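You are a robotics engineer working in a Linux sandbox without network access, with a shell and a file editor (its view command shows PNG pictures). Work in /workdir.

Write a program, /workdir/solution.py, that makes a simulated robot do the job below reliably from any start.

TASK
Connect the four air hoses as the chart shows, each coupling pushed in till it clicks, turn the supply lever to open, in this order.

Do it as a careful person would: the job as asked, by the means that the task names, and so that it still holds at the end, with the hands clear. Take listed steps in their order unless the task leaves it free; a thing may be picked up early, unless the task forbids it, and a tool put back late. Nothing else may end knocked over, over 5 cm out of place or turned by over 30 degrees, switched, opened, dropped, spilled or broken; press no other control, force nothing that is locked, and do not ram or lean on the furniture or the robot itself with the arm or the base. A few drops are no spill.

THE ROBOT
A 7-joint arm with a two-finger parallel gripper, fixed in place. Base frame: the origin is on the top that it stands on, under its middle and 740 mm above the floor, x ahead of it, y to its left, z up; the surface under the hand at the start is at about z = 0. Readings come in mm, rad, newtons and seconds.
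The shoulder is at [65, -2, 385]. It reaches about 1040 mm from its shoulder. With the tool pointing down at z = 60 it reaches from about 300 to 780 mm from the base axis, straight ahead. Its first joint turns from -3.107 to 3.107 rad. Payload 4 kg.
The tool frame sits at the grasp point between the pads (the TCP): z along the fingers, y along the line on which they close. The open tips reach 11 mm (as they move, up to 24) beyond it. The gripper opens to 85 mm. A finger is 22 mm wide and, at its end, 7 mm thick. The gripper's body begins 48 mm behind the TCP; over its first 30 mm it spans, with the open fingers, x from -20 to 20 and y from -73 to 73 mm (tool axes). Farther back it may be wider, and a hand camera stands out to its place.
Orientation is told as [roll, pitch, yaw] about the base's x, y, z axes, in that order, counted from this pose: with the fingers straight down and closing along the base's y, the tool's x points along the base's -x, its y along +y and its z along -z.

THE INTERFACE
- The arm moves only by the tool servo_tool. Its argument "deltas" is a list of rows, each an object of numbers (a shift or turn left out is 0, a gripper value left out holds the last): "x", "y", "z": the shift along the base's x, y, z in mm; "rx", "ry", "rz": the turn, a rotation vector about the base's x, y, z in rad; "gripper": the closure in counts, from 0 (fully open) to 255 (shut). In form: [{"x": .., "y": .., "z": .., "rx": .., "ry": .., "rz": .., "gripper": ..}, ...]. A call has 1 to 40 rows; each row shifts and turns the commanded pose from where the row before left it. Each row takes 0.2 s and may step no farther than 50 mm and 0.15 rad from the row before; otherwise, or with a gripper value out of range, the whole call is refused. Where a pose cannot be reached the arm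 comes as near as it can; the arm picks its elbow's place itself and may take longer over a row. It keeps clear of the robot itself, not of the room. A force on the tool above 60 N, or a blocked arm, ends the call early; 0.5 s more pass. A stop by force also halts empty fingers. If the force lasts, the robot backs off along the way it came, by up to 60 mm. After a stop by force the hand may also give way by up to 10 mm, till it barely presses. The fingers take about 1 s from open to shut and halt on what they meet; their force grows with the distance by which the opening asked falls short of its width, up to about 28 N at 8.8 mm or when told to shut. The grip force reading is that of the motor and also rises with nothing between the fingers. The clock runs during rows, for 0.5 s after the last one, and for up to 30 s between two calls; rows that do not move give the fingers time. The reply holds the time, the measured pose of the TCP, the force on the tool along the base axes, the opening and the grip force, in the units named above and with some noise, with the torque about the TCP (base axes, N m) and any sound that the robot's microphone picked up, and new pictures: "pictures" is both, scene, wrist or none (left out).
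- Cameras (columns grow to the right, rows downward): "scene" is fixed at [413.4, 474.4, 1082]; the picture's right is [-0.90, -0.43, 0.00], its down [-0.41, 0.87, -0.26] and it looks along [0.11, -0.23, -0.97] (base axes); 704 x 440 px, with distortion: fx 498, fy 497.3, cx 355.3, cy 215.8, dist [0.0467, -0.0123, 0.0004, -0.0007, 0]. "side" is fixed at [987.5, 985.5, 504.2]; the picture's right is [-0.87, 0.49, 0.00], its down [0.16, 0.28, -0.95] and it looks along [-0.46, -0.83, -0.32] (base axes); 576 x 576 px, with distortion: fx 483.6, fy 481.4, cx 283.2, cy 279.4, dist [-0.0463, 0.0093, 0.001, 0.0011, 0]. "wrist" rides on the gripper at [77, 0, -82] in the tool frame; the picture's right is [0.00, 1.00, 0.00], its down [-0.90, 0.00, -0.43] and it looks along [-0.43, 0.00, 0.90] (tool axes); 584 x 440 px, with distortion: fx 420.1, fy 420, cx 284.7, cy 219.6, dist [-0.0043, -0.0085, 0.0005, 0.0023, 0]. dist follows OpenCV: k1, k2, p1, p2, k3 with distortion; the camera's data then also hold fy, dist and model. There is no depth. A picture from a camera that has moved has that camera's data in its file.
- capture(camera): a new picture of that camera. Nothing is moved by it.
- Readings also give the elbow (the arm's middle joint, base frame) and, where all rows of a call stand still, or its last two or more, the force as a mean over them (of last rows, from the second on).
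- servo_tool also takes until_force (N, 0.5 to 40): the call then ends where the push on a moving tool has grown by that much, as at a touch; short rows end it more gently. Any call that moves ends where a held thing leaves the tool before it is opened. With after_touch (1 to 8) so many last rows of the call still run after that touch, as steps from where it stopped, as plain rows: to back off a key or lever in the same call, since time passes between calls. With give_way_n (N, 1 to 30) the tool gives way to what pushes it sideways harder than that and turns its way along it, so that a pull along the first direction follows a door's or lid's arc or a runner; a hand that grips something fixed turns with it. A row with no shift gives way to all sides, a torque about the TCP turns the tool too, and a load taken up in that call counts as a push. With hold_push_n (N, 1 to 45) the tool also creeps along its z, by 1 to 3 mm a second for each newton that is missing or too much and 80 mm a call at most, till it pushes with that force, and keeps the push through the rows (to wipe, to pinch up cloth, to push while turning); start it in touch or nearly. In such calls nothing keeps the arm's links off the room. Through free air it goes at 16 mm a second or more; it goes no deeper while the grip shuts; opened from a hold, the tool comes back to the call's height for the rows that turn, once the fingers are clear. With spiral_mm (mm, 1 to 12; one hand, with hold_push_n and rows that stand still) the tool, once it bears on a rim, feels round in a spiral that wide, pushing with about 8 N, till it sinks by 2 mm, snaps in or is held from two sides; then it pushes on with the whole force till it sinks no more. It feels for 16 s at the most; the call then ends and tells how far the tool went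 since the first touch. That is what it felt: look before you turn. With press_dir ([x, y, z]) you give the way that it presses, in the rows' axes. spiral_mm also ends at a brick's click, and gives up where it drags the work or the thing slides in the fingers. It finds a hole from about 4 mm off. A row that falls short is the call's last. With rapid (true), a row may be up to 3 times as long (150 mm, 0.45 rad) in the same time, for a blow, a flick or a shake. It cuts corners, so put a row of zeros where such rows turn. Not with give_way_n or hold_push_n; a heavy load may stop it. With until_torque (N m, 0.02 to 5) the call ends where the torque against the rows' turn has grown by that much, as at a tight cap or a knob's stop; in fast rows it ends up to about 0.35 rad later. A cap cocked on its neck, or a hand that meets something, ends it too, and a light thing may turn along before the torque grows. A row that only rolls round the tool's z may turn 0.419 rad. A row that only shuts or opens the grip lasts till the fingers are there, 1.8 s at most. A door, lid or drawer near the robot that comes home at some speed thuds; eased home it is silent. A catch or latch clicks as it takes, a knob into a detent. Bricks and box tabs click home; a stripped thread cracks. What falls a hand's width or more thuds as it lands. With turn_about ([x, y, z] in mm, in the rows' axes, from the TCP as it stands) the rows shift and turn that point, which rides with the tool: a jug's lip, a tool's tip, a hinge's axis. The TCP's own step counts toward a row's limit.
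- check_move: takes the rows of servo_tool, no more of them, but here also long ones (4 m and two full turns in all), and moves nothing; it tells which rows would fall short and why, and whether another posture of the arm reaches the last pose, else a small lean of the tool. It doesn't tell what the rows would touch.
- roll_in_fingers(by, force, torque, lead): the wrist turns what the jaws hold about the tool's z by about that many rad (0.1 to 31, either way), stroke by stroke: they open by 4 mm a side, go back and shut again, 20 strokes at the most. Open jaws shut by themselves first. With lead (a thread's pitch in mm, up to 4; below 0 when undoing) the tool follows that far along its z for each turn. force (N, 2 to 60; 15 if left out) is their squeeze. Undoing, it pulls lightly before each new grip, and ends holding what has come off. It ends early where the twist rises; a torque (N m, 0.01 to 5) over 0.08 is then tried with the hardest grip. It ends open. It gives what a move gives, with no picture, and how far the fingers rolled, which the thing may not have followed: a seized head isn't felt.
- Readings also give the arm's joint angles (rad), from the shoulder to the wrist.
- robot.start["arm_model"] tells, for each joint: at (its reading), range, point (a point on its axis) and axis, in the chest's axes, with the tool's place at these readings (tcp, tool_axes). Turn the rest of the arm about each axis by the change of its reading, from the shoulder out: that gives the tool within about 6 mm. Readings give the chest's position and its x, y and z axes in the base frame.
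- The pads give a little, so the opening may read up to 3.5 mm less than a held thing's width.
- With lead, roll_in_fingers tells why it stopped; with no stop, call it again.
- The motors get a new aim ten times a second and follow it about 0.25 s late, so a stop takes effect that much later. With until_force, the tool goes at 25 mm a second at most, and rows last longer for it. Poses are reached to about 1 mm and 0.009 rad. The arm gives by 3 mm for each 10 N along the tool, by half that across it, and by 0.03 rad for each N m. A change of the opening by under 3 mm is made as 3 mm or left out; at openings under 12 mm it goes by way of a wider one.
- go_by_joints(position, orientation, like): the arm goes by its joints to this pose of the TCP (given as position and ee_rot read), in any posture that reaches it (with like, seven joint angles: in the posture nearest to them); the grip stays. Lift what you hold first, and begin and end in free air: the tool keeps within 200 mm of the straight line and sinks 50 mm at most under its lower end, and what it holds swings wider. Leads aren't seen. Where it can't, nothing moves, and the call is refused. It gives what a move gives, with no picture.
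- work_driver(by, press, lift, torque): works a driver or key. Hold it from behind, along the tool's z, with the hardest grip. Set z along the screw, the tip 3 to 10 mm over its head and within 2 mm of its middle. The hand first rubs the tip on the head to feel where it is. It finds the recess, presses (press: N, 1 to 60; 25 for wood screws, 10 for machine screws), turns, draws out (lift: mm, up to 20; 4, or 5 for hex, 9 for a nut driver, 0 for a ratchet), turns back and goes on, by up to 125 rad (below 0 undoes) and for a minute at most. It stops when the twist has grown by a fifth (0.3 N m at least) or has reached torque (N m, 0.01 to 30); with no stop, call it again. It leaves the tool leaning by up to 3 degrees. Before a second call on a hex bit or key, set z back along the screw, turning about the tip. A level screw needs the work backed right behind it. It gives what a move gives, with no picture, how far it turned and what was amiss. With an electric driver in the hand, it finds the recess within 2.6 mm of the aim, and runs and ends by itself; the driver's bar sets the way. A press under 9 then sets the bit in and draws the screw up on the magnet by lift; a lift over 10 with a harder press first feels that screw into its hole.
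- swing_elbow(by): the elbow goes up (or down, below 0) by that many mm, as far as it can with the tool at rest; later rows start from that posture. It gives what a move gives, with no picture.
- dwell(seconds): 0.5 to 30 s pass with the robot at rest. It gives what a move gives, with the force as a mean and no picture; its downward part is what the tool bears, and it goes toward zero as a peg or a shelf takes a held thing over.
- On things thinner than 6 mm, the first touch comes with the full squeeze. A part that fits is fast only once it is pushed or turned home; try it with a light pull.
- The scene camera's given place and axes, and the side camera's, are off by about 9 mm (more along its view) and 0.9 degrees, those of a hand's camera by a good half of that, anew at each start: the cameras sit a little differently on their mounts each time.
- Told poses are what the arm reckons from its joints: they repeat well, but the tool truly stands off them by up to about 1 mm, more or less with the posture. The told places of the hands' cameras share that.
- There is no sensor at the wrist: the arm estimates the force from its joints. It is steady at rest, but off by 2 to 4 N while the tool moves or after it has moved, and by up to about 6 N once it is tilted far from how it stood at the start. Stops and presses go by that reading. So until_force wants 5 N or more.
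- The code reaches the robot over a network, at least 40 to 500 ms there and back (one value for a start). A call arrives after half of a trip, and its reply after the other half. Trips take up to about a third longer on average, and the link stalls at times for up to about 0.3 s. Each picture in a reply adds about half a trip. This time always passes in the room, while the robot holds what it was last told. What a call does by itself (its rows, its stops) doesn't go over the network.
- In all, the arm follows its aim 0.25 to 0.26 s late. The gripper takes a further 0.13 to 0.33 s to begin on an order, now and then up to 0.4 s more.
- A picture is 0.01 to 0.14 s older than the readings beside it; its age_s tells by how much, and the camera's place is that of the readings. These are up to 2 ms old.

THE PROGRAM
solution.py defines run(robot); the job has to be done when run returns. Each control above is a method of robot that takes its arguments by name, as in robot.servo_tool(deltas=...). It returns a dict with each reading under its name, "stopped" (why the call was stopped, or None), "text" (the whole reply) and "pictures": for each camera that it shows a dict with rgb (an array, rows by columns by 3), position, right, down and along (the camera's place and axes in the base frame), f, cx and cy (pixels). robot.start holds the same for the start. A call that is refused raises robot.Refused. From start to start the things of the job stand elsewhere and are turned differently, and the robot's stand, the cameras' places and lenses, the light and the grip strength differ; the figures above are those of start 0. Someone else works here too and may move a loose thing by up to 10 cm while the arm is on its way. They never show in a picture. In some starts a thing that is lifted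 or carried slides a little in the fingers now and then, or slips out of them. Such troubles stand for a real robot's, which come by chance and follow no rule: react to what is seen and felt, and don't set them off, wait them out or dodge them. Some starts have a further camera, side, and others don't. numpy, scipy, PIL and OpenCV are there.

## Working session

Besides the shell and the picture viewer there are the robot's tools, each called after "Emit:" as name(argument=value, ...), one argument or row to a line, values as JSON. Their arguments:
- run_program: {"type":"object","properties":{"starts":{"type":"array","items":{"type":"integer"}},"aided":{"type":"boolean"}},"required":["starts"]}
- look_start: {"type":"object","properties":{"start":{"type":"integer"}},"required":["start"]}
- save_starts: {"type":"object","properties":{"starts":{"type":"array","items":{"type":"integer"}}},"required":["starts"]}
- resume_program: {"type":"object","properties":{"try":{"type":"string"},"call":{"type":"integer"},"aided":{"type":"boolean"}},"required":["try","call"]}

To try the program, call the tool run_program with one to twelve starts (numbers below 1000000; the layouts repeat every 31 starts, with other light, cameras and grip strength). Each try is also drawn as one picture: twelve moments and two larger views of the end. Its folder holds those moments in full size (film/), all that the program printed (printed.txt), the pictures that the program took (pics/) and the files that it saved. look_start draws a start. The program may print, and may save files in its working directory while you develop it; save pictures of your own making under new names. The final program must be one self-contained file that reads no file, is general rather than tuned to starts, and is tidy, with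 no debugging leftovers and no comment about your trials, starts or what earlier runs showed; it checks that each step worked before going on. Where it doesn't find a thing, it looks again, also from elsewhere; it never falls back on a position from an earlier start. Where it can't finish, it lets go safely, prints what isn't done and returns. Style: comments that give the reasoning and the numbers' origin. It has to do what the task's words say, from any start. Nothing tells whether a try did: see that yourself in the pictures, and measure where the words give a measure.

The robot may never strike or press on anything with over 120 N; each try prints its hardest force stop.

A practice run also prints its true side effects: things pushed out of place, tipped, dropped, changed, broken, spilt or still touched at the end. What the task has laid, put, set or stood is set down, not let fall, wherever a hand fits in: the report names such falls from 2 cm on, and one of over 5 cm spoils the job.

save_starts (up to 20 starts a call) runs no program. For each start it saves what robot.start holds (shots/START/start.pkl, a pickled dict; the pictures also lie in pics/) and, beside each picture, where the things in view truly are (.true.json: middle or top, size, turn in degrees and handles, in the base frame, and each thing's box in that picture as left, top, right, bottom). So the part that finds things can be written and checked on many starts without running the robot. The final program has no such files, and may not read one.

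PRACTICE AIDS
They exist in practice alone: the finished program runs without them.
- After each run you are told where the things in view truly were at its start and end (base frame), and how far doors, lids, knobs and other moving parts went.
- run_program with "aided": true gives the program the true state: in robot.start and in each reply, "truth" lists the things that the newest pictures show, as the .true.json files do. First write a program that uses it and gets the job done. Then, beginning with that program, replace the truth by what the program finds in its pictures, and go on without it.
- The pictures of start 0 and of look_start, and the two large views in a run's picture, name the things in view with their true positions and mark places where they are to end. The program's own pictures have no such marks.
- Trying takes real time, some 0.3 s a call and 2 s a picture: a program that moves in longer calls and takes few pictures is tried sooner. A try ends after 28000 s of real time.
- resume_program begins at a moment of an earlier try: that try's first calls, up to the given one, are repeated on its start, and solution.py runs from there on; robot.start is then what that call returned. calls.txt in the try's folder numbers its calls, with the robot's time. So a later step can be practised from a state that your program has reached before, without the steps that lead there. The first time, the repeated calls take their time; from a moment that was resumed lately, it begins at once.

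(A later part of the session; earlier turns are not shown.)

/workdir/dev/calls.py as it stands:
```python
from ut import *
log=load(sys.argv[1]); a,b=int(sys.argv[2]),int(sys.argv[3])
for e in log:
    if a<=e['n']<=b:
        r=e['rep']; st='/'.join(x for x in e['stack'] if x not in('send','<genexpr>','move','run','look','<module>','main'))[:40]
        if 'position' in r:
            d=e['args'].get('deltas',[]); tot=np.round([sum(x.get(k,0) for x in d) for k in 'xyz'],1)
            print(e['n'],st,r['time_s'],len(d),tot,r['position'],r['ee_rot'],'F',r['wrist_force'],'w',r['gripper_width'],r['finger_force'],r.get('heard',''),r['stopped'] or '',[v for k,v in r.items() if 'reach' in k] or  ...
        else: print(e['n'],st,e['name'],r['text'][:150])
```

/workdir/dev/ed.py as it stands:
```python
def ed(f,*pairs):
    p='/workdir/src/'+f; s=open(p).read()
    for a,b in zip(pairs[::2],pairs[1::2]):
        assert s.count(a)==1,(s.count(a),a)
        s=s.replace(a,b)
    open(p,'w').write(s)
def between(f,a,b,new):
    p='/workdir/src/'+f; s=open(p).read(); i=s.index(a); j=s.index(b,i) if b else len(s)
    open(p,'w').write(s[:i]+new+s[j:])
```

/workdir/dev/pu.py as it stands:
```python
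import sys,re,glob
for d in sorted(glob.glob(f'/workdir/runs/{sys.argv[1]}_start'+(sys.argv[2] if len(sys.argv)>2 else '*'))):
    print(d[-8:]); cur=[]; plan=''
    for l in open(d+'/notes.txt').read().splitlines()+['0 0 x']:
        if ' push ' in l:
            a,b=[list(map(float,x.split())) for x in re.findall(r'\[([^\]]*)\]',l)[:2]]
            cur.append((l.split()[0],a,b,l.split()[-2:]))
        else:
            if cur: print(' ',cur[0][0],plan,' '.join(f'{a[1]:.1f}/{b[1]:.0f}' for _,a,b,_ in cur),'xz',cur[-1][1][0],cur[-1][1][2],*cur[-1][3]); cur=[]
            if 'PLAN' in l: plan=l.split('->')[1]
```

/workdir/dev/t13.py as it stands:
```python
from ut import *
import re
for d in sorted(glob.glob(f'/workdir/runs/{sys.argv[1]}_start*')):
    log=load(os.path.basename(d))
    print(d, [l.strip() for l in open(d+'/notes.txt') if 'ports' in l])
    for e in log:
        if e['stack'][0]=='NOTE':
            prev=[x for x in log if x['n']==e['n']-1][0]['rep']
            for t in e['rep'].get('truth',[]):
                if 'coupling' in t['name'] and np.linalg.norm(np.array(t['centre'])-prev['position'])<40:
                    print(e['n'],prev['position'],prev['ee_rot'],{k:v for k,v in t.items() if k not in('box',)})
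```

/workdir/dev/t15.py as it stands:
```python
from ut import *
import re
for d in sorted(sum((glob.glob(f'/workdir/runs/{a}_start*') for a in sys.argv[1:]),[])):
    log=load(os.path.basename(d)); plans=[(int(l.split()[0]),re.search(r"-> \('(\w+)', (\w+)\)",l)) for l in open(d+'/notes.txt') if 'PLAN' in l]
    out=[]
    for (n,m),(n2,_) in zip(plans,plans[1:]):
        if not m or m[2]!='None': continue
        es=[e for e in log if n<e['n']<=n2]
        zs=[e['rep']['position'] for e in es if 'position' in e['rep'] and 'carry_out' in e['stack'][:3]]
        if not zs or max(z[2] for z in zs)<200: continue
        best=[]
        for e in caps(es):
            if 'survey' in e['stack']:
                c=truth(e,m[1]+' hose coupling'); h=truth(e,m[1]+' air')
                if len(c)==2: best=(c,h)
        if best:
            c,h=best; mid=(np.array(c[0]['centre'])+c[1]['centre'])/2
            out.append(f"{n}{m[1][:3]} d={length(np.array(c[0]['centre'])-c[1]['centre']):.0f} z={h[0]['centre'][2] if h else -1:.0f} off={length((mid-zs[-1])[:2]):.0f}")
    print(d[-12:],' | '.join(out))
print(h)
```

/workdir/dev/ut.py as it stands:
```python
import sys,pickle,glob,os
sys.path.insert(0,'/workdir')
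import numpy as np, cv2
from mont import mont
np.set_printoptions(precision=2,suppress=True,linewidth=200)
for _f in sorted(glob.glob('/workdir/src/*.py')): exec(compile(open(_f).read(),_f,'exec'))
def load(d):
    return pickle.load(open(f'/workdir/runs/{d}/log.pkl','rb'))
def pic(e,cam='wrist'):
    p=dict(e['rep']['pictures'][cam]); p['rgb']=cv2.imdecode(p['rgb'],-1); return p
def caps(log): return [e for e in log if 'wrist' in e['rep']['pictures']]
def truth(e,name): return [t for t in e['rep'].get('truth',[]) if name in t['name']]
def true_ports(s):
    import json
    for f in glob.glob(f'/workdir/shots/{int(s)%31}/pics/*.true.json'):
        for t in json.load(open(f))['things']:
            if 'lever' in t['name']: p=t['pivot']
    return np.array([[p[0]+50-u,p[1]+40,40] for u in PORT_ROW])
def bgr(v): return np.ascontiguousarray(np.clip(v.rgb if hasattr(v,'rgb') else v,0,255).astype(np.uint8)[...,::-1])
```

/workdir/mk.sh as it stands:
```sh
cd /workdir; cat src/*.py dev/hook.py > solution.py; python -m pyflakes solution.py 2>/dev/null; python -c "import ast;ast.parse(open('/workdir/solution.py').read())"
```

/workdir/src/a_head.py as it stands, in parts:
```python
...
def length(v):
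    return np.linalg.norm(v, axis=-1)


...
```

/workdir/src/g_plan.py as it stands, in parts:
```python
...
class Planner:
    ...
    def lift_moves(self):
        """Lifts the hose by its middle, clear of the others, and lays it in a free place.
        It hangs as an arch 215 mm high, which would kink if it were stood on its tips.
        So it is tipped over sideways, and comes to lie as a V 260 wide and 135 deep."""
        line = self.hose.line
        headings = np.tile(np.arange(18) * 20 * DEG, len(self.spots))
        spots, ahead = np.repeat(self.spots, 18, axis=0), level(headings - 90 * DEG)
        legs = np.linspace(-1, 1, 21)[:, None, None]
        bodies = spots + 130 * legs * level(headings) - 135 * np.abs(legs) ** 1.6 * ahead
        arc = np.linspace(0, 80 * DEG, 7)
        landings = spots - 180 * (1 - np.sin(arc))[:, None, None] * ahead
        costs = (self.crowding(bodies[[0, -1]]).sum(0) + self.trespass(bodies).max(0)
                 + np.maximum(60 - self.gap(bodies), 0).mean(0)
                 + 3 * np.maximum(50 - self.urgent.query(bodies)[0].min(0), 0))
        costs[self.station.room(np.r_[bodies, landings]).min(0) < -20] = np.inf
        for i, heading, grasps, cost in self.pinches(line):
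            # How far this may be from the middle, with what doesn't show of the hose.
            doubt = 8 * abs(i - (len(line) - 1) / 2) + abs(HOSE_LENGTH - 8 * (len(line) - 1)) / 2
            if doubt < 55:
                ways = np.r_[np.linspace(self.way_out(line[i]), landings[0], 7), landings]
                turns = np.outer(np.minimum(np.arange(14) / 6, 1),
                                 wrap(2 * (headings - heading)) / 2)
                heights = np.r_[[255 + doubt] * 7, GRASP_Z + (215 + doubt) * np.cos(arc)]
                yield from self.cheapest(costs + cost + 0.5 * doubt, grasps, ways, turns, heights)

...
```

View /workdir/v/a.png

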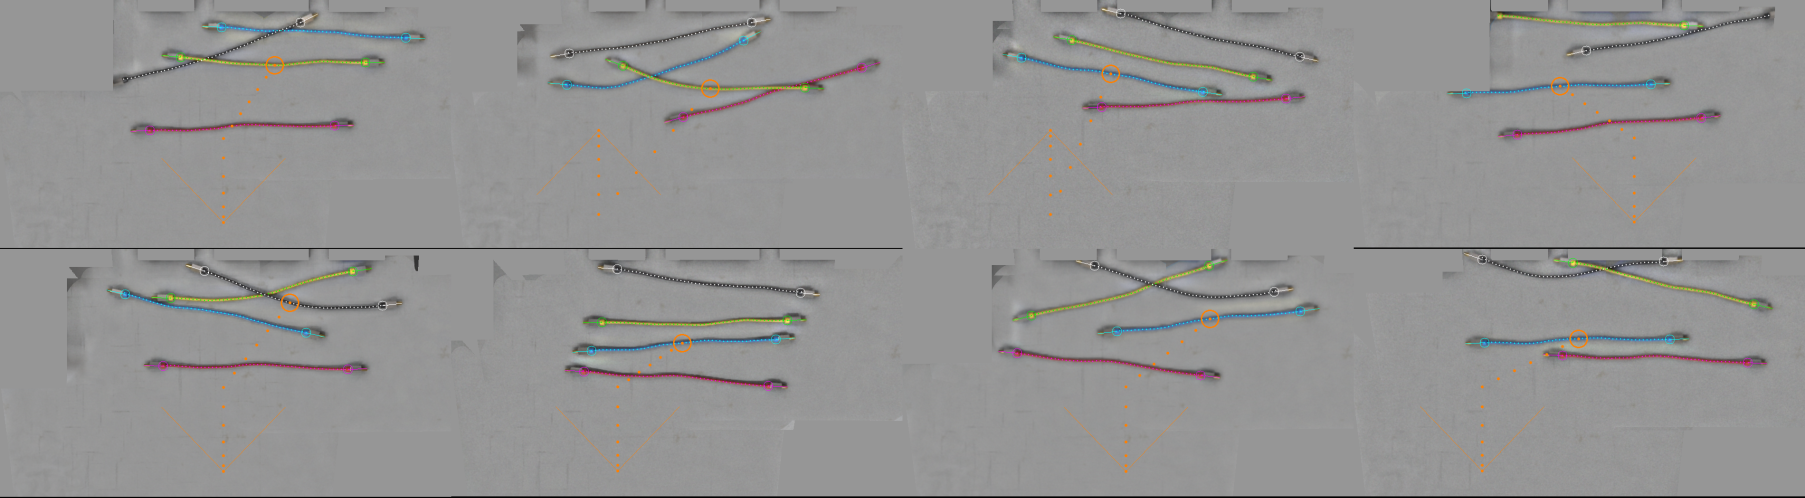

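```bash
cd /workdir/dev && python - <<'E'
from ed import *
ed('g_plan.py','''                 + 3 * np.maximum(50 - self.urgent.query(bodies)[0].min(0), 0))
''','''                 + 3 * np.maximum(50 - self.urgent.query(bodies)[0].min(0), 0)
                 + 0.02 * (700 - length(spots - self.station.origin)))   # fill from the far end
''')
E
sh ../mk.sh
```

```text
(no output)
```

Emit:
run_program(
  starts=[2,4,5,6,7,8,11,14,16,18,20,27],
  aided=true,
)

```text
start 2: the program ran to its end; ended at 723 s after 436 calls; force stops 0; side effects: none; picture: runs/023_start2/film.png
truly, at the start (base frame, mm): blue air hose middle [515.0, 108.0, 3.0]; blue hose coupling middle [724.0, 77.0, 7.0], turned -93.0 degrees; blue hose coupling middle [307.0, 153.0, 7.0], turned -101.0 degrees; black air hose middle [375.0, 19.0, 3.0]; black hose coupling middle [586.0, -4.0, 7.0], turned -96.0 degrees; black hose coupling middle [163.0, 38.0, 7.0], turned -96.0 degrees; red air hose middle [511.0, 201.0, 3.0]; red hose coupling middle [723.0, 194.0, 7.0], turned -92.0 degrees; red hose coupling middle [298.0, 212.0, 7.0], turned -92.0 degrees; yellow air hose middle [404.0, 91.0, 5.0]; yellow hose coupling middle [608.0, 136.0, 7.0], turned -70.0 degrees; yellow hose coupling middle [193.0, 94.0, 7.0], turned -98.0 degrees; supply lever middle [421.0, -80.0, 108.0], turned to 0.0 degrees (shut 0.0, open 90.0)
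truly, at the end (base frame, mm): blue air hose middle [597.0, 6.0, 22.0]; blue hose coupling middle [507.0, -31.0, 40.0], turned 1.0 degrees; blue hose coupling middle [630.0, -31.0, 40.0], turned -180.0 degrees; black air hose middle [552.0, 63.0, 23.0]; black hose coupling middle [670.0, -30.0, 40.0], turned 2.0 degrees; black hose coupling middle [431.0, -31.0, 40.0], turned -179.0 degrees; red air hose middle [368.0, 71.0, 22.0]; red hose coupling middle [469.0, -31.0, 40.0], turned 180.0 degrees; red hose coupling middle [270.0, -31.0, 40.0], turned 0.0 degrees; yellow air hose middle [309.0, 76.0, 22.0]; yellow hose coupling middle [393.0, -31.0, 40.0], turned 180.0 degrees; yellow hose coupling middle [230.0, -31.0, 40.0], turned 0.0 degrees; supply lever middle [400.0, -59.0, 108.0], turned to 90.0 degrees (shut 0.0, open 90.0); piping chart middle [817.0, -215.0, 133.0], turned 178.0 degrees
truly, parts that move: supply lever turns from 0 (shut) to 90 (open) degrees: 0 at the start, 0 to 90 on the way, 90 at the end
All four hoses are connected as the chart shows, and the supply is open.
real 1225 cpu 20

start 4: the program ran to its end; ended at 607 s after 427 calls; force stops 0; side effects: none; picture: runs/023_start4/film.png
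truly, at the start (base frame, mm): blue air hose middle [608.0, 137.0, 4.0]; blue hose coupling middle [819.0, 163.0, 7.0], turned -83.0 degrees; blue hose coupling middle [397.0, 111.0, 7.0], turned -85.0 degrees; black air hose middle [455.0, 117.0, 3.0]; black hose coupling middle [667.0, 106.0, 7.0], turned -92.0 degrees; black hose coupling middle [242.0, 123.0, 7.0], turned -92.0 degrees; red air hose middle [553.0, 271.0, 3.0]; red hose coupling middle [765.0, 250.0, 7.0], turned -96.0 degrees; red hose coupling middle [342.0, 296.0, 7.0], turned -96.0 degrees; yellow air hose middle [402.0, 205.0, 3.0]; yellow hose coupling middle [612.0, 172.0, 7.0], turned -98.0 degrees; yellow hose coupling middle [192.0, 234.0, 7.0], turned -98.0 degrees; supply lever middle [471.0, 20.0, 108.0], turned to 0.0 degrees (shut 0.0, open 90.0)
truly, at the end (base frame, mm): blue air hose middle [647.0, 106.0, 23.0]; blue hose coupling middle [557.0, 69.0, 40.0], turned 0.0 degrees; blue hose coupling middle [680.0, 69.0, 40.0], turned 179.0 degrees; black air hose middle [602.0, 165.0, 23.0]; black hose coupling middle [481.0, 69.0, 40.0], turned 0.0 degrees; black hose coupling middle [720.0, 69.0, 40.0], turned -179.0 degrees; red air hose middle [418.0, 172.0, 26.0]; red hose coupling middle [519.0, 69.0, 40.0], turned 180.0 degrees; red hose coupling middle [320.0, 69.0, 40.0], turned 0.0 degrees; yellow air hose middle [360.0, 176.0, 21.0]; yellow hose coupling middle [443.0, 69.0, 40.0], turned -180.0 degrees; yellow hose coupling middle [280.0, 70.0, 40.0], turned 0.0 degrees; supply lever middle [450.0, 41.0, 108.0], turned to 90.0 degrees (shut 0.0, open 90.0)
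truly, parts that move: supply lever turns from 0 (shut) to 90 (open) degrees: 0 at the start, 0 to 90 on the way, 90 at the end
All four hoses are connected as the chart shows, and the supply is open.
real 1117 cpu 22

start 5: the program ran to its end; ended at 663 s after 440 calls; force stops 0; side effects: none; picture: runs/023_start5/film.png
truly, at the start (base frame, mm): blue air hose middle [468.0, 285.0, 3.0]; blue hose coupling middle [680.0, 291.0, 7.0], turned -89.0 degrees; blue hose coupling middle [255.0, 283.0, 7.0], turned -89.0 degrees; black air hose middle [393.0, 172.0, 3.0]; black hose coupling middle [603.0, 158.0, 7.0], turned -85.0 degrees; black hose coupling middle [182.0, 197.0, 7.0], turned -94.0 degrees; red air hose middle [592.0, 360.0, 3.0]; red hose coupling middle [803.0, 378.0, 7.0], turned -86.0 degrees; red hose coupling middle [380.0, 346.0, 7.0], turned -86.0 degrees; yellow air hose middle [558.0, 195.0, 4.0]; yellow hose coupling middle [769.0, 210.0, 7.0], turned -91.0 degrees; yellow hose coupling middle [355.0, 140.0, 7.0], turned -73.0 degrees; supply lever middle [471.0, 70.0, 108.0], turned to 0.0 degrees (shut 0.0, open 90.0)
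truly, at the end (base frame, mm): blue air hose middle [647.0, 156.0, 22.0]; blue hose coupling middle [557.0, 120.0, 40.0], turned 0.0 degrees; blue hose coupling middle [680.0, 120.0, 40.0], turned 179.0 degrees; black air hose middle [603.0, 215.0, 24.0]; black hose coupling middle [481.0, 120.0, 40.0], turned 0.0 degrees; black hose coupling middle [720.0, 120.0, 40.0], turned -179.0 degrees; red air hose middle [418.0, 222.0, 26.0]; red hose coupling middle [519.0, 120.0, 40.0], turned -180.0 degrees; red hose coupling middle [320.0, 120.0, 40.0], turned 0.0 degrees; yellow air hose middle [361.0, 226.0, 21.0]; yellow hose coupling middle [443.0, 120.0, 40.0], turned -176.0 degrees; yellow hose coupling middle [280.0, 120.0, 40.0], turned 0.0 degrees; supply lever middle [450.0, 91.0, 108.0], turned to 90.0 degrees (shut 0.0, open 90.0)
truly, parts that move: supply lever turns from 0 (shut) to 90 (open) degrees: 0 at the start, 0 to 90 on the way, 90 at the end
All four hoses are connected as the chart shows, and the supply is open.
real 1205 cpu 21

start 6: the program ran to its end; ended at 571 s after 395 calls; force stops 0; side effects: none; picture: runs/023_start6/film.png
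truly, at the start (base frame, mm): blue air hose middle [368.0, 150.0, 5.0]; blue hose coupling middle [579.0, 161.0, 7.0], turned -83.0 degrees; blue hose coupling middle [156.0, 164.0, 7.0], turned -96.0 degrees; black air hose middle [416.0, 25.0, 3.0]; black hose coupling middle [629.0, 18.0, 7.0], turned -91.0 degrees; black hose coupling middle [204.0, 28.0, 7.0], turned -91.0 degrees; red air hose middle [555.0, 121.0, 5.0]; red hose coupling middle [764.0, 88.0, 7.0], turned -96.0 degrees; red hose coupling middle [347.0, 164.0, 7.0], turned -99.0 degrees; yellow air hose middle [567.0, 106.0, 3.0]; yellow hose coupling middle [773.0, 158.0, 7.0], turned -75.0 degrees; yellow hose coupling middle [359.0, 64.0, 7.0], turned -83.0 degrees; supply lever middle [471.0, -80.0, 108.0], turned to 0.0 degrees (shut 0.0, open 90.0)
truly, at the end (base frame, mm): blue air hose middle [618.0, 78.0, 22.0]; blue hose coupling middle [680.0, -31.0, 40.0], turned 180.0 degrees; blue hose coupling middle [557.0, -31.0, 40.0], turned -1.0 degrees; black air hose middle [598.0, 63.0, 24.0]; black hose coupling middle [481.0, -31.0, 40.0], turned 179.0 degrees; black hose coupling middle [720.0, -31.0, 40.0], turned 0.0 degrees; red air hose middle [419.0, 72.0, 24.0]; red hose coupling middle [519.0, -31.0, 40.0], turned 179.0 degrees; red hose coupling middle [320.0, -30.0, 40.0], turned -180.0 degrees; yellow air hose middle [360.0, 76.0, 21.0]; yellow hose coupling middle [443.0, -31.0, 40.0], turned -180.0 degrees; yellow hose coupling middle [280.0, -30.0, 40.0], turned 0.0 degrees; supply lever middle [450.0, -59.0, 108.0], turned to 90.0 degrees (shut 0.0, open 90.0)
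truly, parts that move: supply lever turns from 0 (shut) to 90 (open) degrees: 0 at the start, 0 to 90 on the way, 90 at the end
All four hoses are connected as the chart shows, and the supply is open.
real 954 cpu 20

start 7: the program ran to its end; ended at 628 s after 434 calls; force stops 0; side effects: none; picture: runs/023_start7/film.png
truly, at the start (base frame, mm): blue air hose middle [368.0, 186.0, 3.0]; blue hose coupling middle [580.0, 194.0, 7.0], turned -88.0 degrees; blue hose coupling middle [155.0, 182.0, 7.0], turned -88.0 degrees; black air hose middle [432.0, 47.0, 3.0]; black hose coupling middle [644.0, 39.0, 7.0], turned -92.0 degrees; black hose coupling middle [219.0, 51.0, 7.0], turned -92.0 degrees; red air hose middle [460.0, 232.0, 3.0]; red hose coupling middle [670.0, 199.0, 7.0], turned -99.0 degrees; red hose coupling middle [251.0, 269.0, 7.0], turned -99.0 degrees; yellow air hose middle [368.0, 122.0, 3.0]; yellow hose coupling middle [581.0, 120.0, 7.0], turned -90.0 degrees; yellow hose coupling middle [156.0, 121.0, 7.0], turned -90.0 degrees; supply lever middle [421.0, -30.0, 108.0], turned to 0.0 degrees (shut 0.0, open 90.0)
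truly, at the end (base frame, mm): blue air hose middle [569.0, 129.0, 25.0]; blue hose coupling middle [630.0, 20.0, 40.0], turned 1.0 degrees; blue hose coupling middle [507.0, 20.0, 40.0], turned -180.0 degrees; black air hose middle [550.0, 113.0, 22.0]; black hose coupling middle [431.0, 20.0, 40.0], turned 180.0 degrees; black hose coupling middle [670.0, 20.0, 40.0], turned -180.0 degrees; red air hose middle [371.0, 122.0, 25.0]; red hose coupling middle [469.0, 20.0, 40.0], turned 2.0 degrees; red hose coupling middle [270.0, 20.0, 40.0], turned 179.0 degrees; yellow air hose middle [313.0, 125.0, 27.0]; yellow hose coupling middle [393.0, 20.0, 40.0], turned 0.0 degrees; yellow hose coupling middle [230.0, 20.0, 40.0], turned -179.0 degrees; supply lever middle [400.0, -9.0, 108.0], turned to 90.0 degrees (shut 0.0, open 90.0); piping chart middle [835.0, -125.0, 133.0], turned -168.0 degrees
truly, parts that move: supply lever turns from 0 (shut) to 90 (open) degrees: 0 at the start, 0 to 90 on the way, 90 at the end
All four hoses are connected as the chart shows, and the supply is open.
real 1051 cpu 21

start 8: the program ran to its end; ended at 662 s after 467 calls; force stops 0; side effects: none; picture: runs/023_start8/film.png
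truly, at the start (base frame, mm): blue air hose middle [414.0, 300.0, 3.0]; blue hose coupling middle [624.0, 267.0, 7.0], turned -99.0 degrees; blue hose coupling middle [205.0, 338.0, 7.0], turned -101.0 degrees; black air hose middle [487.0, 220.0, 3.0]; black hose coupling middle [699.0, 234.0, 7.0], turned -86.0 degrees; black hose coupling middle [275.0, 202.0, 7.0], turned -86.0 degrees; red air hose middle [518.0, 379.0, 3.0]; red hose coupling middle [730.0, 402.0, 7.0], turned -84.0 degrees; red hose coupling middle [307.0, 361.0, 7.0], turned -84.0 degrees; yellow air hose middle [569.0, 304.0, 3.0]; yellow hose coupling middle [780.0, 285.0, 7.0], turned -94.0 degrees; yellow hose coupling middle [357.0, 324.0, 7.0], turned -98.0 degrees; supply lever middle [471.0, 120.0, 108.0], turned to 0.0 degrees (shut 0.0, open 90.0)
truly, at the end (base frame, mm): blue air hose middle [619.0, 279.0, 21.0]; blue hose coupling middle [557.0, 170.0, 40.0], turned -180.0 degrees; blue hose coupling middle [680.0, 170.0, 40.0], turned -1.0 degrees; black air hose middle [599.0, 265.0, 20.0]; black hose coupling middle [720.0, 170.0, 40.0], turned -180.0 degrees; black hose coupling middle [481.0, 170.0, 40.0], turned 0.0 degrees; red air hose middle [418.0, 271.0, 20.0]; red hose coupling middle [519.0, 170.0, 40.0], turned -180.0 degrees; red hose coupling middle [320.0, 170.0, 40.0], turned 0.0 degrees; yellow air hose middle [356.0, 272.0, 24.0]; yellow hose coupling middle [280.0, 170.0, 40.0], turned 180.0 degrees; yellow hose coupling middle [443.0, 170.0, 40.0], turned 1.0 degrees; supply lever middle [450.0, 141.0, 108.0], turned to 90.0 degrees (shut 0.0, open 90.0)
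truly, parts that move: supply lever turns from 0 (shut) to 90 (open) degrees: 0 at the start, 0 to 90 on the way, 90 at the end
All four hoses are connected as the chart shows, and the supply is open.
real 1168 cpu 25

start 11: the program ran to its end; ended at 633 s after 382 calls; force stops 0; side effects: none; picture: runs/023_start11/film.png
truly, at the start (base frame, mm): blue air hose middle [438.0, 202.0, 3.0]; blue hose coupling middle [651.0, 206.0, 7.0], turned -90.0 degrees; blue hose coupling middle [226.0, 203.0, 7.0], turned -90.0 degrees; black air hose middle [605.0, 82.0, 3.0]; black hose coupling middle [816.0, 107.0, 7.0], turned -83.0 degrees; black hose coupling middle [394.0, 54.0, 7.0], turned -83.0 degrees; red air hose middle [490.0, 258.0, 3.0]; red hose coupling middle [702.0, 247.0, 7.0], turned -94.0 degrees; red hose coupling middle [278.0, 274.0, 7.0], turned -94.0 degrees; yellow air hose middle [521.0, 128.0, 3.0]; yellow hose coupling middle [731.0, 159.0, 7.0], turned -81.0 degrees; yellow hose coupling middle [311.0, 94.0, 7.0], turned -81.0 degrees; supply lever middle [521.0, -30.0, 108.0], turned to 0.0 degrees (shut 0.0, open 90.0)
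truly, at the end (base frame, mm): blue air hose middle [708.0, 96.0, 28.0]; blue hose coupling middle [607.0, 19.0, 40.0], turned 180.0 degrees; blue hose coupling middle [730.0, 19.0, 40.0], turned -2.0 degrees; black air hose middle [646.0, 113.0, 18.0]; black hose coupling middle [770.0, 19.0, 40.0], turned -179.0 degrees; black hose coupling middle [531.0, 19.0, 40.0], turned 1.0 degrees; red air hose middle [468.0, 122.0, 25.0]; red hose coupling middle [569.0, 19.0, 40.0], turned -180.0 degrees; red hose coupling middle [370.0, 19.0, 40.0], turned 0.0 degrees; yellow air hose middle [410.0, 126.0, 21.0]; yellow hose coupling middle [493.0, 19.0, 40.0], turned 180.0 degrees; yellow hose coupling middle [330.0, 19.0, 40.0], turned 0.0 degrees; supply lever middle [500.0, -9.0, 108.0], turned to 90.0 degrees (shut 0.0, open 90.0)
truly, parts that move: supply lever turns from 0 (shut) to 90 (open) degrees: 0 at the start, 0 to 90 on the way, 90 at the end
All four hoses are connected as the chart shows, and the supply is open.
real 1108 cpu 19

start 14: the program ran to its end; ended at 809 s after 492 calls; force stops 0; side effects: none; picture: runs/023_start14/film.png
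truly, at the start (base frame, mm): blue air hose middle [433.0, 188.0, 3.0]; blue hose coupling middle [631.0, 115.0, 7.0], turned -118.0 degrees; blue hose coupling middle [226.0, 215.0, 7.0], turned -84.0 degrees; black air hose middle [441.0, 120.0, 3.0]; black hose coupling middle [650.0, 83.0, 7.0], turned -100.0 degrees; black hose coupling middle [231.0, 154.0, 7.0], turned -100.0 degrees; red air hose middle [675.0, 234.0, 3.0]; red hose coupling middle [880.0, 177.0, 7.0], turned -105.0 degrees; red hose coupling middle [470.0, 290.0, 7.0], turned -105.0 degrees; yellow air hose middle [550.0, 216.0, 5.0]; yellow hose coupling middle [762.0, 225.0, 7.0], turned 97.0 degrees; yellow hose coupling middle [345.0, 171.0, 7.0], turned -69.0 degrees; supply lever middle [521.0, 20.0, 108.0], turned to 0.0 degrees (shut 0.0, open 90.0)
truly, at the end (base frame, mm): blue air hose middle [696.0, 106.0, 22.0]; blue hose coupling middle [607.0, 69.0, 40.0], turned 0.0 degrees; blue hose coupling middle [730.0, 69.0, 40.0], turned 180.0 degrees; black air hose middle [651.0, 166.0, 25.0]; black hose coupling middle [531.0, 69.0, 40.0], turned 0.0 degrees; black hose coupling middle [770.0, 69.0, 40.0], turned 0.0 degrees; red air hose middle [471.0, 166.0, 22.0]; red hose coupling middle [569.0, 69.0, 40.0], turned 179.0 degrees; red hose coupling middle [370.0, 69.0, 40.0], turned 0.0 degrees; yellow air hose middle [428.0, 163.0, 24.0]; yellow hose coupling middle [330.0, 69.0, 40.0], turned -180.0 degrees; yellow hose coupling middle [493.0, 69.0, 40.0], turned -1.0 degrees; supply lever middle [500.0, 41.0, 108.0], turned to 90.0 degrees (shut 0.0, open 90.0); piping chart middle [922.0, -73.0, 133.0], turned -170.0 degrees
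truly, parts that move: supply lever turns from 0 (shut) to 90 (open) degrees: 0 at the start, 0 to 90 on the way, 90 at the end
All four hoses are connected as the chart shows, and the supply is open.
real 1406 cpu 28

start 16: the program ran to its end; ended at 748 s after 393 calls; force stops 0; side effects: none; picture: runs/023_start16/film.png
truly, at the start (base frame, mm): blue air hose middle [282.0, 224.0, 3.0]; blue hose coupling middle [494.0, 216.0, 7.0], turned -93.0 degrees; blue hose coupling middle [70.0, 235.0, 7.0], turned -93.0 degrees; black air hose middle [529.0, 112.0, 3.0]; black hose coupling middle [737.0, 69.0, 7.0], turned -101.0 degrees; black hose coupling middle [320.0, 150.0, 7.0], turned -101.0 degrees; red air hose middle [388.0, 303.0, 3.0]; red hose coupling middle [600.0, 286.0, 7.0], turned -95.0 degrees; red hose coupling middle [176.0, 325.0, 7.0], turned -95.0 degrees; yellow air hose middle [351.0, 84.0, 3.0]; yellow hose coupling middle [563.0, 93.0, 7.0], turned -87.0 degrees; yellow hose coupling middle [139.0, 72.0, 7.0], turned -87.0 degrees; supply lever middle [371.0, 20.0, 108.0], turned to 0.0 degrees (shut 0.0, open 90.0)
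truly, at the end (base frame, mm): blue air hose middle [521.0, 179.0, 24.0]; blue hose coupling middle [580.0, 69.0, 40.0], turned 0.0 degrees; blue hose coupling middle [457.0, 69.0, 40.0], turned -180.0 degrees; black air hose middle [500.0, 163.0, 20.0]; black hose coupling middle [381.0, 69.0, 40.0], turned -180.0 degrees; black hose coupling middle [620.0, 69.0, 40.0], turned -1.0 degrees; red air hose middle [317.0, 172.0, 25.0]; red hose coupling middle [419.0, 69.0, 40.0], turned 180.0 degrees; red hose coupling middle [220.0, 70.0, 40.0], turned -1.0 degrees; yellow air hose middle [259.0, 176.0, 21.0]; yellow hose coupling middle [343.0, 69.0, 40.0], turned 179.0 degrees; yellow hose coupling middle [180.0, 70.0, 40.0], turned 0.0 degrees; supply lever middle [350.0, 41.0, 108.0], turned to 90.0 degrees (shut 0.0, open 90.0)
truly, parts that move: supply lever turns from 0 (shut) to 90 (open) degrees: 0 at the start, 0 to 90 on the way, 90 at the end
All four hoses are connected as the chart shows, and the supply is open.
real 1105 cpu 19

start 18: the program ran to its end; ended at 709 s after 428 calls; force stops 0; side effects: none; picture: runs/023_start18/film.png
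truly, at the start (base frame, mm): blue air hose middle [437.0, 207.0, 3.0]; blue hose coupling middle [649.0, 185.0, 7.0], turned -97.0 degrees; blue hose coupling middle [227.0, 232.0, 7.0], turned -95.0 degrees; black air hose middle [516.0, 89.0, 3.0]; black hose coupling middle [728.0, 102.0, 7.0], turned -86.0 degrees; black hose coupling middle [304.0, 73.0, 7.0], turned -86.0 degrees; red air hose middle [511.0, 218.0, 4.0]; red hose coupling middle [724.0, 225.0, 7.0], turned -88.0 degrees; red hose coupling middle [299.0, 211.0, 7.0], turned -91.0 degrees; yellow air hose middle [584.0, 68.0, 3.0]; yellow hose coupling middle [797.0, 76.0, 7.0], turned -87.0 degrees; yellow hose coupling middle [372.0, 55.0, 7.0], turned -87.0 degrees; supply lever middle [471.0, -30.0, 108.0], turned to 0.0 degrees (shut 0.0, open 90.0)
truly, at the end (base frame, mm): blue air hose middle [616.0, 128.0, 21.0]; blue hose coupling middle [680.0, 19.0, 40.0], turned -179.0 degrees; blue hose coupling middle [557.0, 19.0, 40.0], turned -1.0 degrees; black air hose middle [597.0, 117.0, 29.0]; black hose coupling middle [720.0, 19.0, 40.0], turned -179.0 degrees; black hose coupling middle [481.0, 20.0, 40.0], turned 1.0 degrees; red air hose middle [427.0, 121.0, 24.0]; red hose coupling middle [519.0, 19.0, 40.0], turned 0.0 degrees; red hose coupling middle [320.0, 19.0, 40.0], turned -180.0 degrees; yellow air hose middle [362.0, 124.0, 19.0]; yellow hose coupling middle [443.0, 20.0, 40.0], turned -178.0 degrees; yellow hose coupling middle [280.0, 19.0, 40.0], turned 0.0 degrees; supply lever middle [450.0, -9.0, 108.0], turned to 90.0 degrees (shut 0.0, open 90.0); piping chart middle [871.0, -134.0, 133.0], turned -170.0 degrees
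truly, parts that move: supply lever turns from 0 (shut) to 90 (open) degrees: 0 at the start, 0 to 90 on the way, 90 at the end
All four hoses are connected as the chart shows, and the supply is open.
real 1173 cpu 22

start 20: the program ran to its end; ended at 828 s after 420 calls; force stops 0; side effects: none; picture: runs/023_start20/film.png
truly, at the start (base frame, mm): blue air hose middle [587.0, 209.0, 3.0]; blue hose coupling middle [799.0, 187.0, 7.0], turned -96.0 degrees; blue hose coupling middle [376.0, 232.0, 7.0], turned -95.0 degrees; black air hose middle [531.0, 187.0, 6.0]; black hose coupling middle [731.0, 150.0, 7.0], turned -88.0 degrees; black hose coupling middle [373.0, 312.0, 7.0], turned -148.0 degrees; red air hose middle [625.0, 315.0, 3.0]; red hose coupling middle [832.0, 265.0, 7.0], turned -104.0 degrees; red hose coupling middle [419.0, 368.0, 7.0], turned -104.0 degrees; yellow air hose middle [432.0, 152.0, 4.0]; yellow hose coupling middle [639.0, 133.0, 7.0], turned 75.0 degrees; yellow hose coupling middle [223.0, 117.0, 7.0], turned -78.0 degrees; supply lever middle [521.0, 20.0, 108.0], turned to 0.0 degrees (shut 0.0, open 90.0)
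truly, at the end (base frame, mm): blue air hose middle [695.0, 107.0, 20.0]; blue hose coupling middle [607.0, 70.0, 40.0], turned 1.0 degrees; blue hose coupling middle [730.0, 70.0, 40.0], turned 177.0 degrees; black air hose middle [642.0, 164.0, 22.0]; black hose coupling middle [531.0, 70.0, 40.0], turned -180.0 degrees; black hose coupling middle [770.0, 70.0, 40.0], turned 3.0 degrees; red air hose middle [468.0, 172.0, 25.0]; red hose coupling middle [569.0, 70.0, 40.0], turned 180.0 degrees; red hose coupling middle [370.0, 70.0, 40.0], turned 0.0 degrees; yellow air hose middle [412.0, 175.0, 21.0]; yellow hose coupling middle [493.0, 70.0, 40.0], turned 1.0 degrees; yellow hose coupling middle [330.0, 70.0, 40.0], turned 0.0 degrees; supply lever middle [500.0, 41.0, 108.0], turned to 90.0 degrees (shut 0.0, open 90.0)
truly, parts that move: supply lever turns from 0 (shut) to 90 (open) degrees: 0 at the start, 0 to 90 on the way, 90 at the end
All four hoses are connected as the chart shows, and the supply is open.
real 1281 cpu 26

start 27: the program ran to its end; ended at 592 s after 400 calls; force stops 0; side effects: none; picture: runs/023_start27/film.png
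truly, at the start (base frame, mm): blue air hose middle [420.0, 332.0, 3.0]; blue hose coupling middle [633.0, 330.0, 7.0], turned -91.0 degrees; blue hose coupling middle [208.0, 338.0, 7.0], turned -91.0 degrees; black air hose middle [411.0, 183.0, 3.0]; black hose coupling middle [621.0, 166.0, 7.0], turned -94.0 degrees; black hose coupling middle [204.0, 158.0, 7.0], turned -71.0 degrees; red air hose middle [582.0, 370.0, 3.0]; red hose coupling middle [794.0, 381.0, 7.0], turned -88.0 degrees; red hose coupling middle [370.0, 364.0, 7.0], turned -88.0 degrees; yellow air hose middle [600.0, 213.0, 5.0]; yellow hose coupling middle [807.0, 261.0, 7.0], turned -77.0 degrees; yellow hose coupling middle [393.0, 168.0, 7.0], turned -86.0 degrees; supply lever middle [471.0, 120.0, 108.0], turned to 0.0 degrees (shut 0.0, open 90.0)
truly, at the end (base frame, mm): blue air hose middle [646.0, 208.0, 21.0]; blue hose coupling middle [557.0, 170.0, 40.0], turned 1.0 degrees; blue hose coupling middle [680.0, 169.0, 40.0], turned -179.0 degrees; black air hose middle [603.0, 263.0, 23.0]; black hose coupling middle [720.0, 169.0, 40.0], turned 1.0 degrees; black hose coupling middle [481.0, 169.0, 40.0], turned -180.0 degrees; red air hose middle [419.0, 272.0, 26.0]; red hose coupling middle [519.0, 169.0, 40.0], turned -179.0 degrees; red hose coupling middle [320.0, 170.0, 40.0], turned 0.0 degrees; yellow air hose middle [363.0, 276.0, 24.0]; yellow hose coupling middle [280.0, 169.0, 40.0], turned 0.0 degrees; yellow hose coupling middle [443.0, 169.0, 40.0], turned -179.0 degrees; supply lever middle [450.0, 141.0, 108.0], turned to 90.0 degrees (shut 0.0, open 90.0)
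truly, parts that move: supply lever turns from 0 (shut) to 90 (open) degrees: 0 at the start, 0 to 90 on the way, 90 at the end
All four hoses are connected as the chart shows, and the supply is open.
real 1037 cpu 19
```

```bash
cd /workdir/dev; python sm.py 023; python t15.py 023 | cut -c1-250
```

```text
2 | 39:Y~ 64:B~ 86:K~ 115:K0 !miss 155:K~ 179:K4 !miss 218:R6 251:R3 285:B2 319:B1 359:Y7 390:Y5
4 | 38:B~ 62:Y~ 86:K0 !conf 98:K~ 121:K0 158:K4 !miss 191:Y5 224:Y7 257:B2 !miss 297:B1 346:R6 378:R3
5 | 38:B~ 62:Y~ 86:K~ 110:K4 145:K0 !miss 186:Y5 !miss !miss 224:Y~ 244:Y7 279:R6 311:R3 346:B2 381:B1 !miss
6 | 40:K~ 64:B~ 85:R~ 108:Y7 143:Y5 175:R6 208:R3 !miss 248:K4 279:K0 315:B1 349:B2
7 | 39:B~ 62:R~ 87:Y~ 112:K~ 137:K4 169:K0 206:R6 235:R3 !miss 275:Y7 !miss 315:Y5 !miss 353:B2 384:B1
8 | 34:Y~ 62:B~ 89:K0 128:K4 164:R6 200:R3 238:Y7 !sway !sway !sway !sway !sway !jam !carry 278:B2 313:B1 !miss 352:Y5 389:Y~ 419:Y7
11 | 39:Y~ 63:K4 95:K~ 118:K~ 135:Y7 163:Y5 194:K0 228:B2 264:B1 303:R3 337:R6
14 | 38:Y~ 61:B~ 82:R~ 106:K~ 127:K4 170:K~ 198:K0 234:Y7 260:Y5 295:B2 !miss 335:B1 378:R~ 401:R6 438:R3
16 | 38:B~ 63:K~ 87:Y~ 108:Y7 141:Y5 172:K4 204:K0 245:B2 !miss 279:B1 313:R6 344:R3
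18 | 40:K~ 64:Y5 101:Y~ 126:Y~ 150:Y7 185:R~ 211:R6 243:R3 280:B1 317:B2 351:K4 380:K0
20 | 37:K~ 58:B~ 83:B2 119:B~ 142:B1 180:K0 216:K~ 236:K4 !carry <the held thing left t@245> 253:K4 280:Y5 313:Y7 341:R6 372:R3
27 | 34:B~ 58:Y~ 80:K~ 102:K0 135:K4 !miss 169:Y7 201:Y5 !miss 239:R6 270:R3 305:B2 !miss 344:B1 !miss
/023_start11 
/023_start14 
/023_start16 
/023_start18 
s/023_start2 
/023_start20 
/023_start27 
s/023_start4 
s/023_start5 
s/023_start6 
s/023_start7 
s/023_start8 Traceback (most recent call last):
  File "/workdir/dev/t15.py", line 20, in <module>
    print(h)
          ^
NameError: name 'h' is not defined
```

```bash
cd /workdir/dev && python calls.py 023_start8 245 274 | cut -c1-175; grep ports ../runs/023_start8/notes.txt; python pu.py 023 | awk '/snap/{n=split($(NF-5),a,"/"); printf "%s ", a[2]}'; echo; python t13.py 023 | grep -v runs | sed "s/'size': \[15.0, 13.0, 45.0\], //; s/, 'foot_top_z.*//; s/'name': //"
```

```text
245 settle/take/carry_out/connect_hoses 356.2 4 [   0.    0. -114.] [268.3, 543.9, 40.3] [0.002, -0.006, -0.675] F [-0.1, 1.3, 0.9] w 20.8 0.1    
246 settle/take/carry_out/connect_hoses 356.9 1 [-0.2 -0.2  0.7] [268.7, 543.8, 41.4] [-0.004, 0.004, -0.675] F [-2.2, 1.2, -0.1] w 20.8 0.0    
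247 take/carry_out/connect_hoses 358.4 2 [  0.    0.  -16.5] [268.5, 542.8, 25.0] [-0.004, 0.004, -0.675] F [-1.8, 1.6, 0.8] w 20.8 0.0    
248 grip/take/carry_out/connect_hoses 359.7 1 [0 0 0] [268.5, 542.8, 25.1] [-0.003, 0.003, -0.67] F [-2.1, 1.6, 1.0] w 11.5 44.1    
249 plug/carry_out/connect_hoses 362.3 10 [  30.3 -221.1   49.5] [298.3, 322.2, 74.4] [-0.006, 0.007, -0.55] F [-1.9, 1.8, 1.1] w 11.5 43.5    
250 plug/carry_out/connect_hoses 364.9 10 [-16.6 -83.2   0. ] [281.9, 239.3, 74.4] [-0.002, 0.005, -1.471] F [-1.5, 1.4, 0.5] w 11.5 43.7    
251 plug/carry_out/connect_hoses 365.6 1 [-1.7 -8.3  0. ] [280.1, 230.6, 75.1] [-0.002, 0.005, -1.569] F [-0.8, 1.7, -0.6] w 11.5 44.3    
252 settle/feel_for_hole/insert/plug 366.6 2 [ -0.  -13.5 -15.6] [279.7, 218.0, 58.8] [-0.004, 0.003, -1.567] F [-1.1, 1.9, 1.7] w 11.5 43.9    
253 settle/feel_for_hole/insert/plug 367.3 1 [ 0.4 -0.4 -0.4] [280.4, 216.8, 58.7] [-0.004, 0.003, -1.567] F [-1.1, 1.6, 1.1] w 11.5 43.9    
254 feel_for_hole/insert/plug/carry_out 368.7 4 [ -0. -15.   0.] [280.9, 207.0, 58.7] [0.0, 0.01, -1.574] F [-3.8, 10.6, -1.3] w 11.5 43.8    
255 push/insert/plug/carry_out 369.9 3 [-0.8 -4.  -0.3] [281.2, 206.7, 58.5] [0.005, 0.01, -1.567] F [-2.9, 16.9, -0.1] w 11.5 44.0    
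256 push/insert/plug/carry_out 371.1 3 [-1.1 -4.  -0.1] [281.3, 206.6, 58.8] [0.01, 0.01, -1.569] F [-2.3, 24.0, -3.0] w 11.5 43.5    
257 push/insert/plug/carry_out 372.2 3 [-1.2 -4.  -0.4] [281.1, 206.2, 58.2] [-0.002, 0.005, -1.564] F [-1.4, 29.9, -3.5] w 11.5 44.1    
258 push/insert/plug/carry_out 373.4 3 [ 0.  0. -4.] [280.9, 205.3, 55.4] [-0.002, 0.0, -1.564] F [-1.9, 29.5, -0.4] w 11.5 43.7    
259 push/insert/plug/carry_out 374.5 3 [ 4. -0.  4.] [282.5, 205.9, 57.3] [-0.003, 0.003, -1.569] F [-6.1, 30.6, -7.8] w 11.5 43.7    
260 push/insert/plug/carry_out 375.9 4 [-8.  0.  0.] [280.4, 205.7, 58.4] [0.007, 0.003, -1.559] F [2.8, 26.3, -4.5] w 11.5 44.1    
261 push/insert/plug/carry_out 377.0 3 [-0.3 -4.   0. ] [280.2, 205.5, 59.0] [0.002, 0.007, -1.569] F [0.5, 35.0, -3.9] w 11.5 44.0    
262 push/insert/plug/carry_out 378.2 3 [ 4. -0.  4.] [281.3, 205.8, 61.6] [-0.004, 0.012, -1.574] F [-2.7, 35.7, -7.6] w 11.5 43.9    
263 push/insert/plug/carry_out 379.6 4 [  0.   0. -11.] [277.2, 188.2, 50.9] [-0.018, -0.026, -1.587] F [-1.6, 6.1, 0.7] w 11.5 43.9    
264 push/insert/plug/carry_out 380.5 2 [ 3.6 -0.4  7.7] [280.4, 187.9, 58.3] [0.009, 0.005, -1.573] F [-2.2, 6.2, -1.2] w 11.5 43.9    
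265 grip/insert/plug/carry_out/connect_hoses 382.7 1 [0 0 0] [280.4, 188.8, 58.2] [0.007, 0.002, -1.575] F [-1.4, 1.0, -0.2] w 21.2 0.1    
266 settle/insert/plug/carry_out 383.9 3 [ 0.  17.4  0. ] [280.2, 202.8, 58.2] [0.007, 0.002, -1.575] F [-1.9, -0.6, 0.5] w 21.2 0.0    
267 settle/insert/plug/carry_out 384.6 1 [-0.1  0.8  0.2] [280.4, 203.7, 58.1] [-0.002, 0.003, -1.574] F [-2.4, -0.7, 0.0] w 21.2 0.1    
268 grip/insert/plug/carry_out/connect_hoses 386.0 1 [0 0 0] [280.4, 203.7, 58.0] [-0.001, 0.004, -1.565] F [-2.0, -0.8, -0.3] w 0.0 33.8    
269 plug/carry_out/connect_hoses 387.1 3 [ 0. 36.  0.] [280.4, 241.0, 58.4] [-0.001, 0.002, -1.565] F [-1.4, 0.1, 1.3] w 0.0 33.5    
270 plug/carry_out/connect_hoses 389.5 9 [13.3 58.1 15.6] [294.3, 298.2, 74.2] [-0.005, 0.0, -0.829] F [0.1, 0.6, 0.8] w 0.0 33.9    
271 grip/let_go/lay_down/plug/carry_out 390.9 1 [0 0 0] [294.4, 298.2, 74.1] [-0.005, 0.0, -0.829] F [-0.1, 0.1, 0.8] w 20.8 0.0    
272 rise/let_go/lay_down/plug 391.8 2 [ 0.  0. 81.] [293.6, 298.3, 155.3] [-0.002, 0.002, -0.829] F [-2.0, 0.6, 0.7] w 20.8 0.0    
273 look_at/survey/next_move/connect_hoses 393.9 7 [ 46.7  47.8 257.9] [340.0, 346.1, 412.9] [-0.007, 0.192, -1.572] F [-0.1, -0.7, 0.3] w 85.2 0.0    
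274 look_at/survey/next_move/connect_hoses capture taken
24 31.4 ports [720.1 160.8  40.  518.9 160.8  39.9 280.  161.1  39.9] [2 3 4 4 5 5 2 2]
12 13 13 19 17 16 17 17 15 15 14 15 18 19 14 18 13 13 14 14 15 16 15 17 18 20 17 19 18 20 20 16 17 13 13 13 15 16 13 16 16 20 15 14 16 12 15 16 16 14 15 15 14 14 14 17 18 16 16 18 20 20 20 17 13 15 13 14 13 17 16 16 18 19 17 17 16 20 17 16 16 15 15 14 19 16 17 15 19 16 16 17 16 19 20 21 
312 [607.1, 108.9, 59.5] [-0.002, -0.009, 1.572] {'blue hose coupling', 'centre': [607.0, 82.0, 41.0], 'yaw': 4.0, 'tilt': 92
259 [457.2, 108.2, 58.5] [0.005, 0.017, -1.562] {'blue hose coupling', 'centre': [457.0, 82.0, 41.0], 'yaw': -174.0, 'tilt': 93
130 [671.1, 8.0, 58.6] [0.002, -0.002, 1.571] {'black hose coupling', 'centre': [671.0, -18.0, 41.0], 'yaw': 8.0, 'tilt': 94
196 [432.2, 9.2, 58.9] [0.002, 0.01, -1.57] {'black hose coupling', 'centre': [432.0, -18.0, 41.0], 'yaw': -172.0, 'tilt': 94
150 [481.9, 210.2, 59.2] [0.002, 0.019, -1.567] {'black hose coupling', 'centre': [482.0, 182.0, 42.0], 'yaw': -177.0, 'tilt': 92
219 [443.8, 208.8, 59.7] [-0.003, -0.014, 1.573] {'yellow hose coupling', 'centre': [444.0, 182.0, 42.0], 'yaw': -174.0, 'tilt': 93
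320 [558.1, 208.1, 59.2] [-0.002, -0.016, 1.569] {'blue hose coupling', 'centre': [558.0, 182.0, 41.0], 'yaw': 3.0, 'tilt': 92
363 [680.6, 209.0, 60.1] [-0.003, -0.012, 1.576] {'blue hose coupling', 'centre': [681.0, 182.0, 43.0], 'yaw': -174.0, 'tilt': 93
172 [480.2, 108.8, 59.1] [0.003, 0.014, -1.565] {'black hose coupling', 'centre': [480.0, 82.0, 41.0], 'yaw': 3.0, 'tilt': 92
274 [556.8, 109.4, 58.8] [-0.002, -0.011, 1.571] {'blue hose coupling', 'centre': [557.0, 82.0, 41.0], 'yaw': 5.0, 'tilt': 93
161 [718.8, 160.1, 59.0] [0.002, -0.014, 1.578] {'black hose coupling', 'centre': [719.0, 132.0, 42.0], 'yaw': -177.0, 'tilt': 92
200 [442.6, 159.0, 59.4] [0.007, 0.016, -1.56] {'yellow hose coupling', 'centre': [443.0, 133.0, 43.0], 'yaw': -160.0, 'tilt': 96
205 [442.8, 158.8, 56.6] [0.002, 0.009, -1.571] {'yellow hose coupling', 'centre': [443.0, 132.0, 41.0], 'yaw': -160.0, 'tilt': 96
401 [679.3, 158.5, 59.2] [0.0, -0.018, 1.574] {'blue hose coupling', 'centre': [680.0, 132.0, 41.0], 'yaw': -174.0, 'tilt': 93
225 [518.4, 10.4, 58.9] [0.0, -0.01, 1.573] {'red hose coupling', 'centre': [518.0, -18.0, 42.0], 'yaw': 172.0, 'tilt': 94
251 [468.4, 58.9, 59.3] [0.003, -0.012, 1.578] {'red hose coupling', 'centre': [469.0, 32.0, 42.0], 'yaw': 7.0, 'tilt': 94
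292 [234.6, 57.8, 58.0] [-0.283, 0.01, -1.56] {'yellow hose coupling', 'centre': [230.0, 32.0, 41.0], 'yaw': -176.0, 'tilt': 93
331 [391.7, 58.6, 58.5] [0.003, -0.014, 1.576] {'yellow hose coupling', 'centre': [392.0, 32.0, 41.0], 'yaw': 6.0, 'tilt': 93
330 [679.5, 208.7, 59.2] [0.003, -0.007, 1.576] {'blue hose coupling', 'centre': [679.0, 182.0, 42.0], 'yaw': 4.0, 'tilt': 91
```

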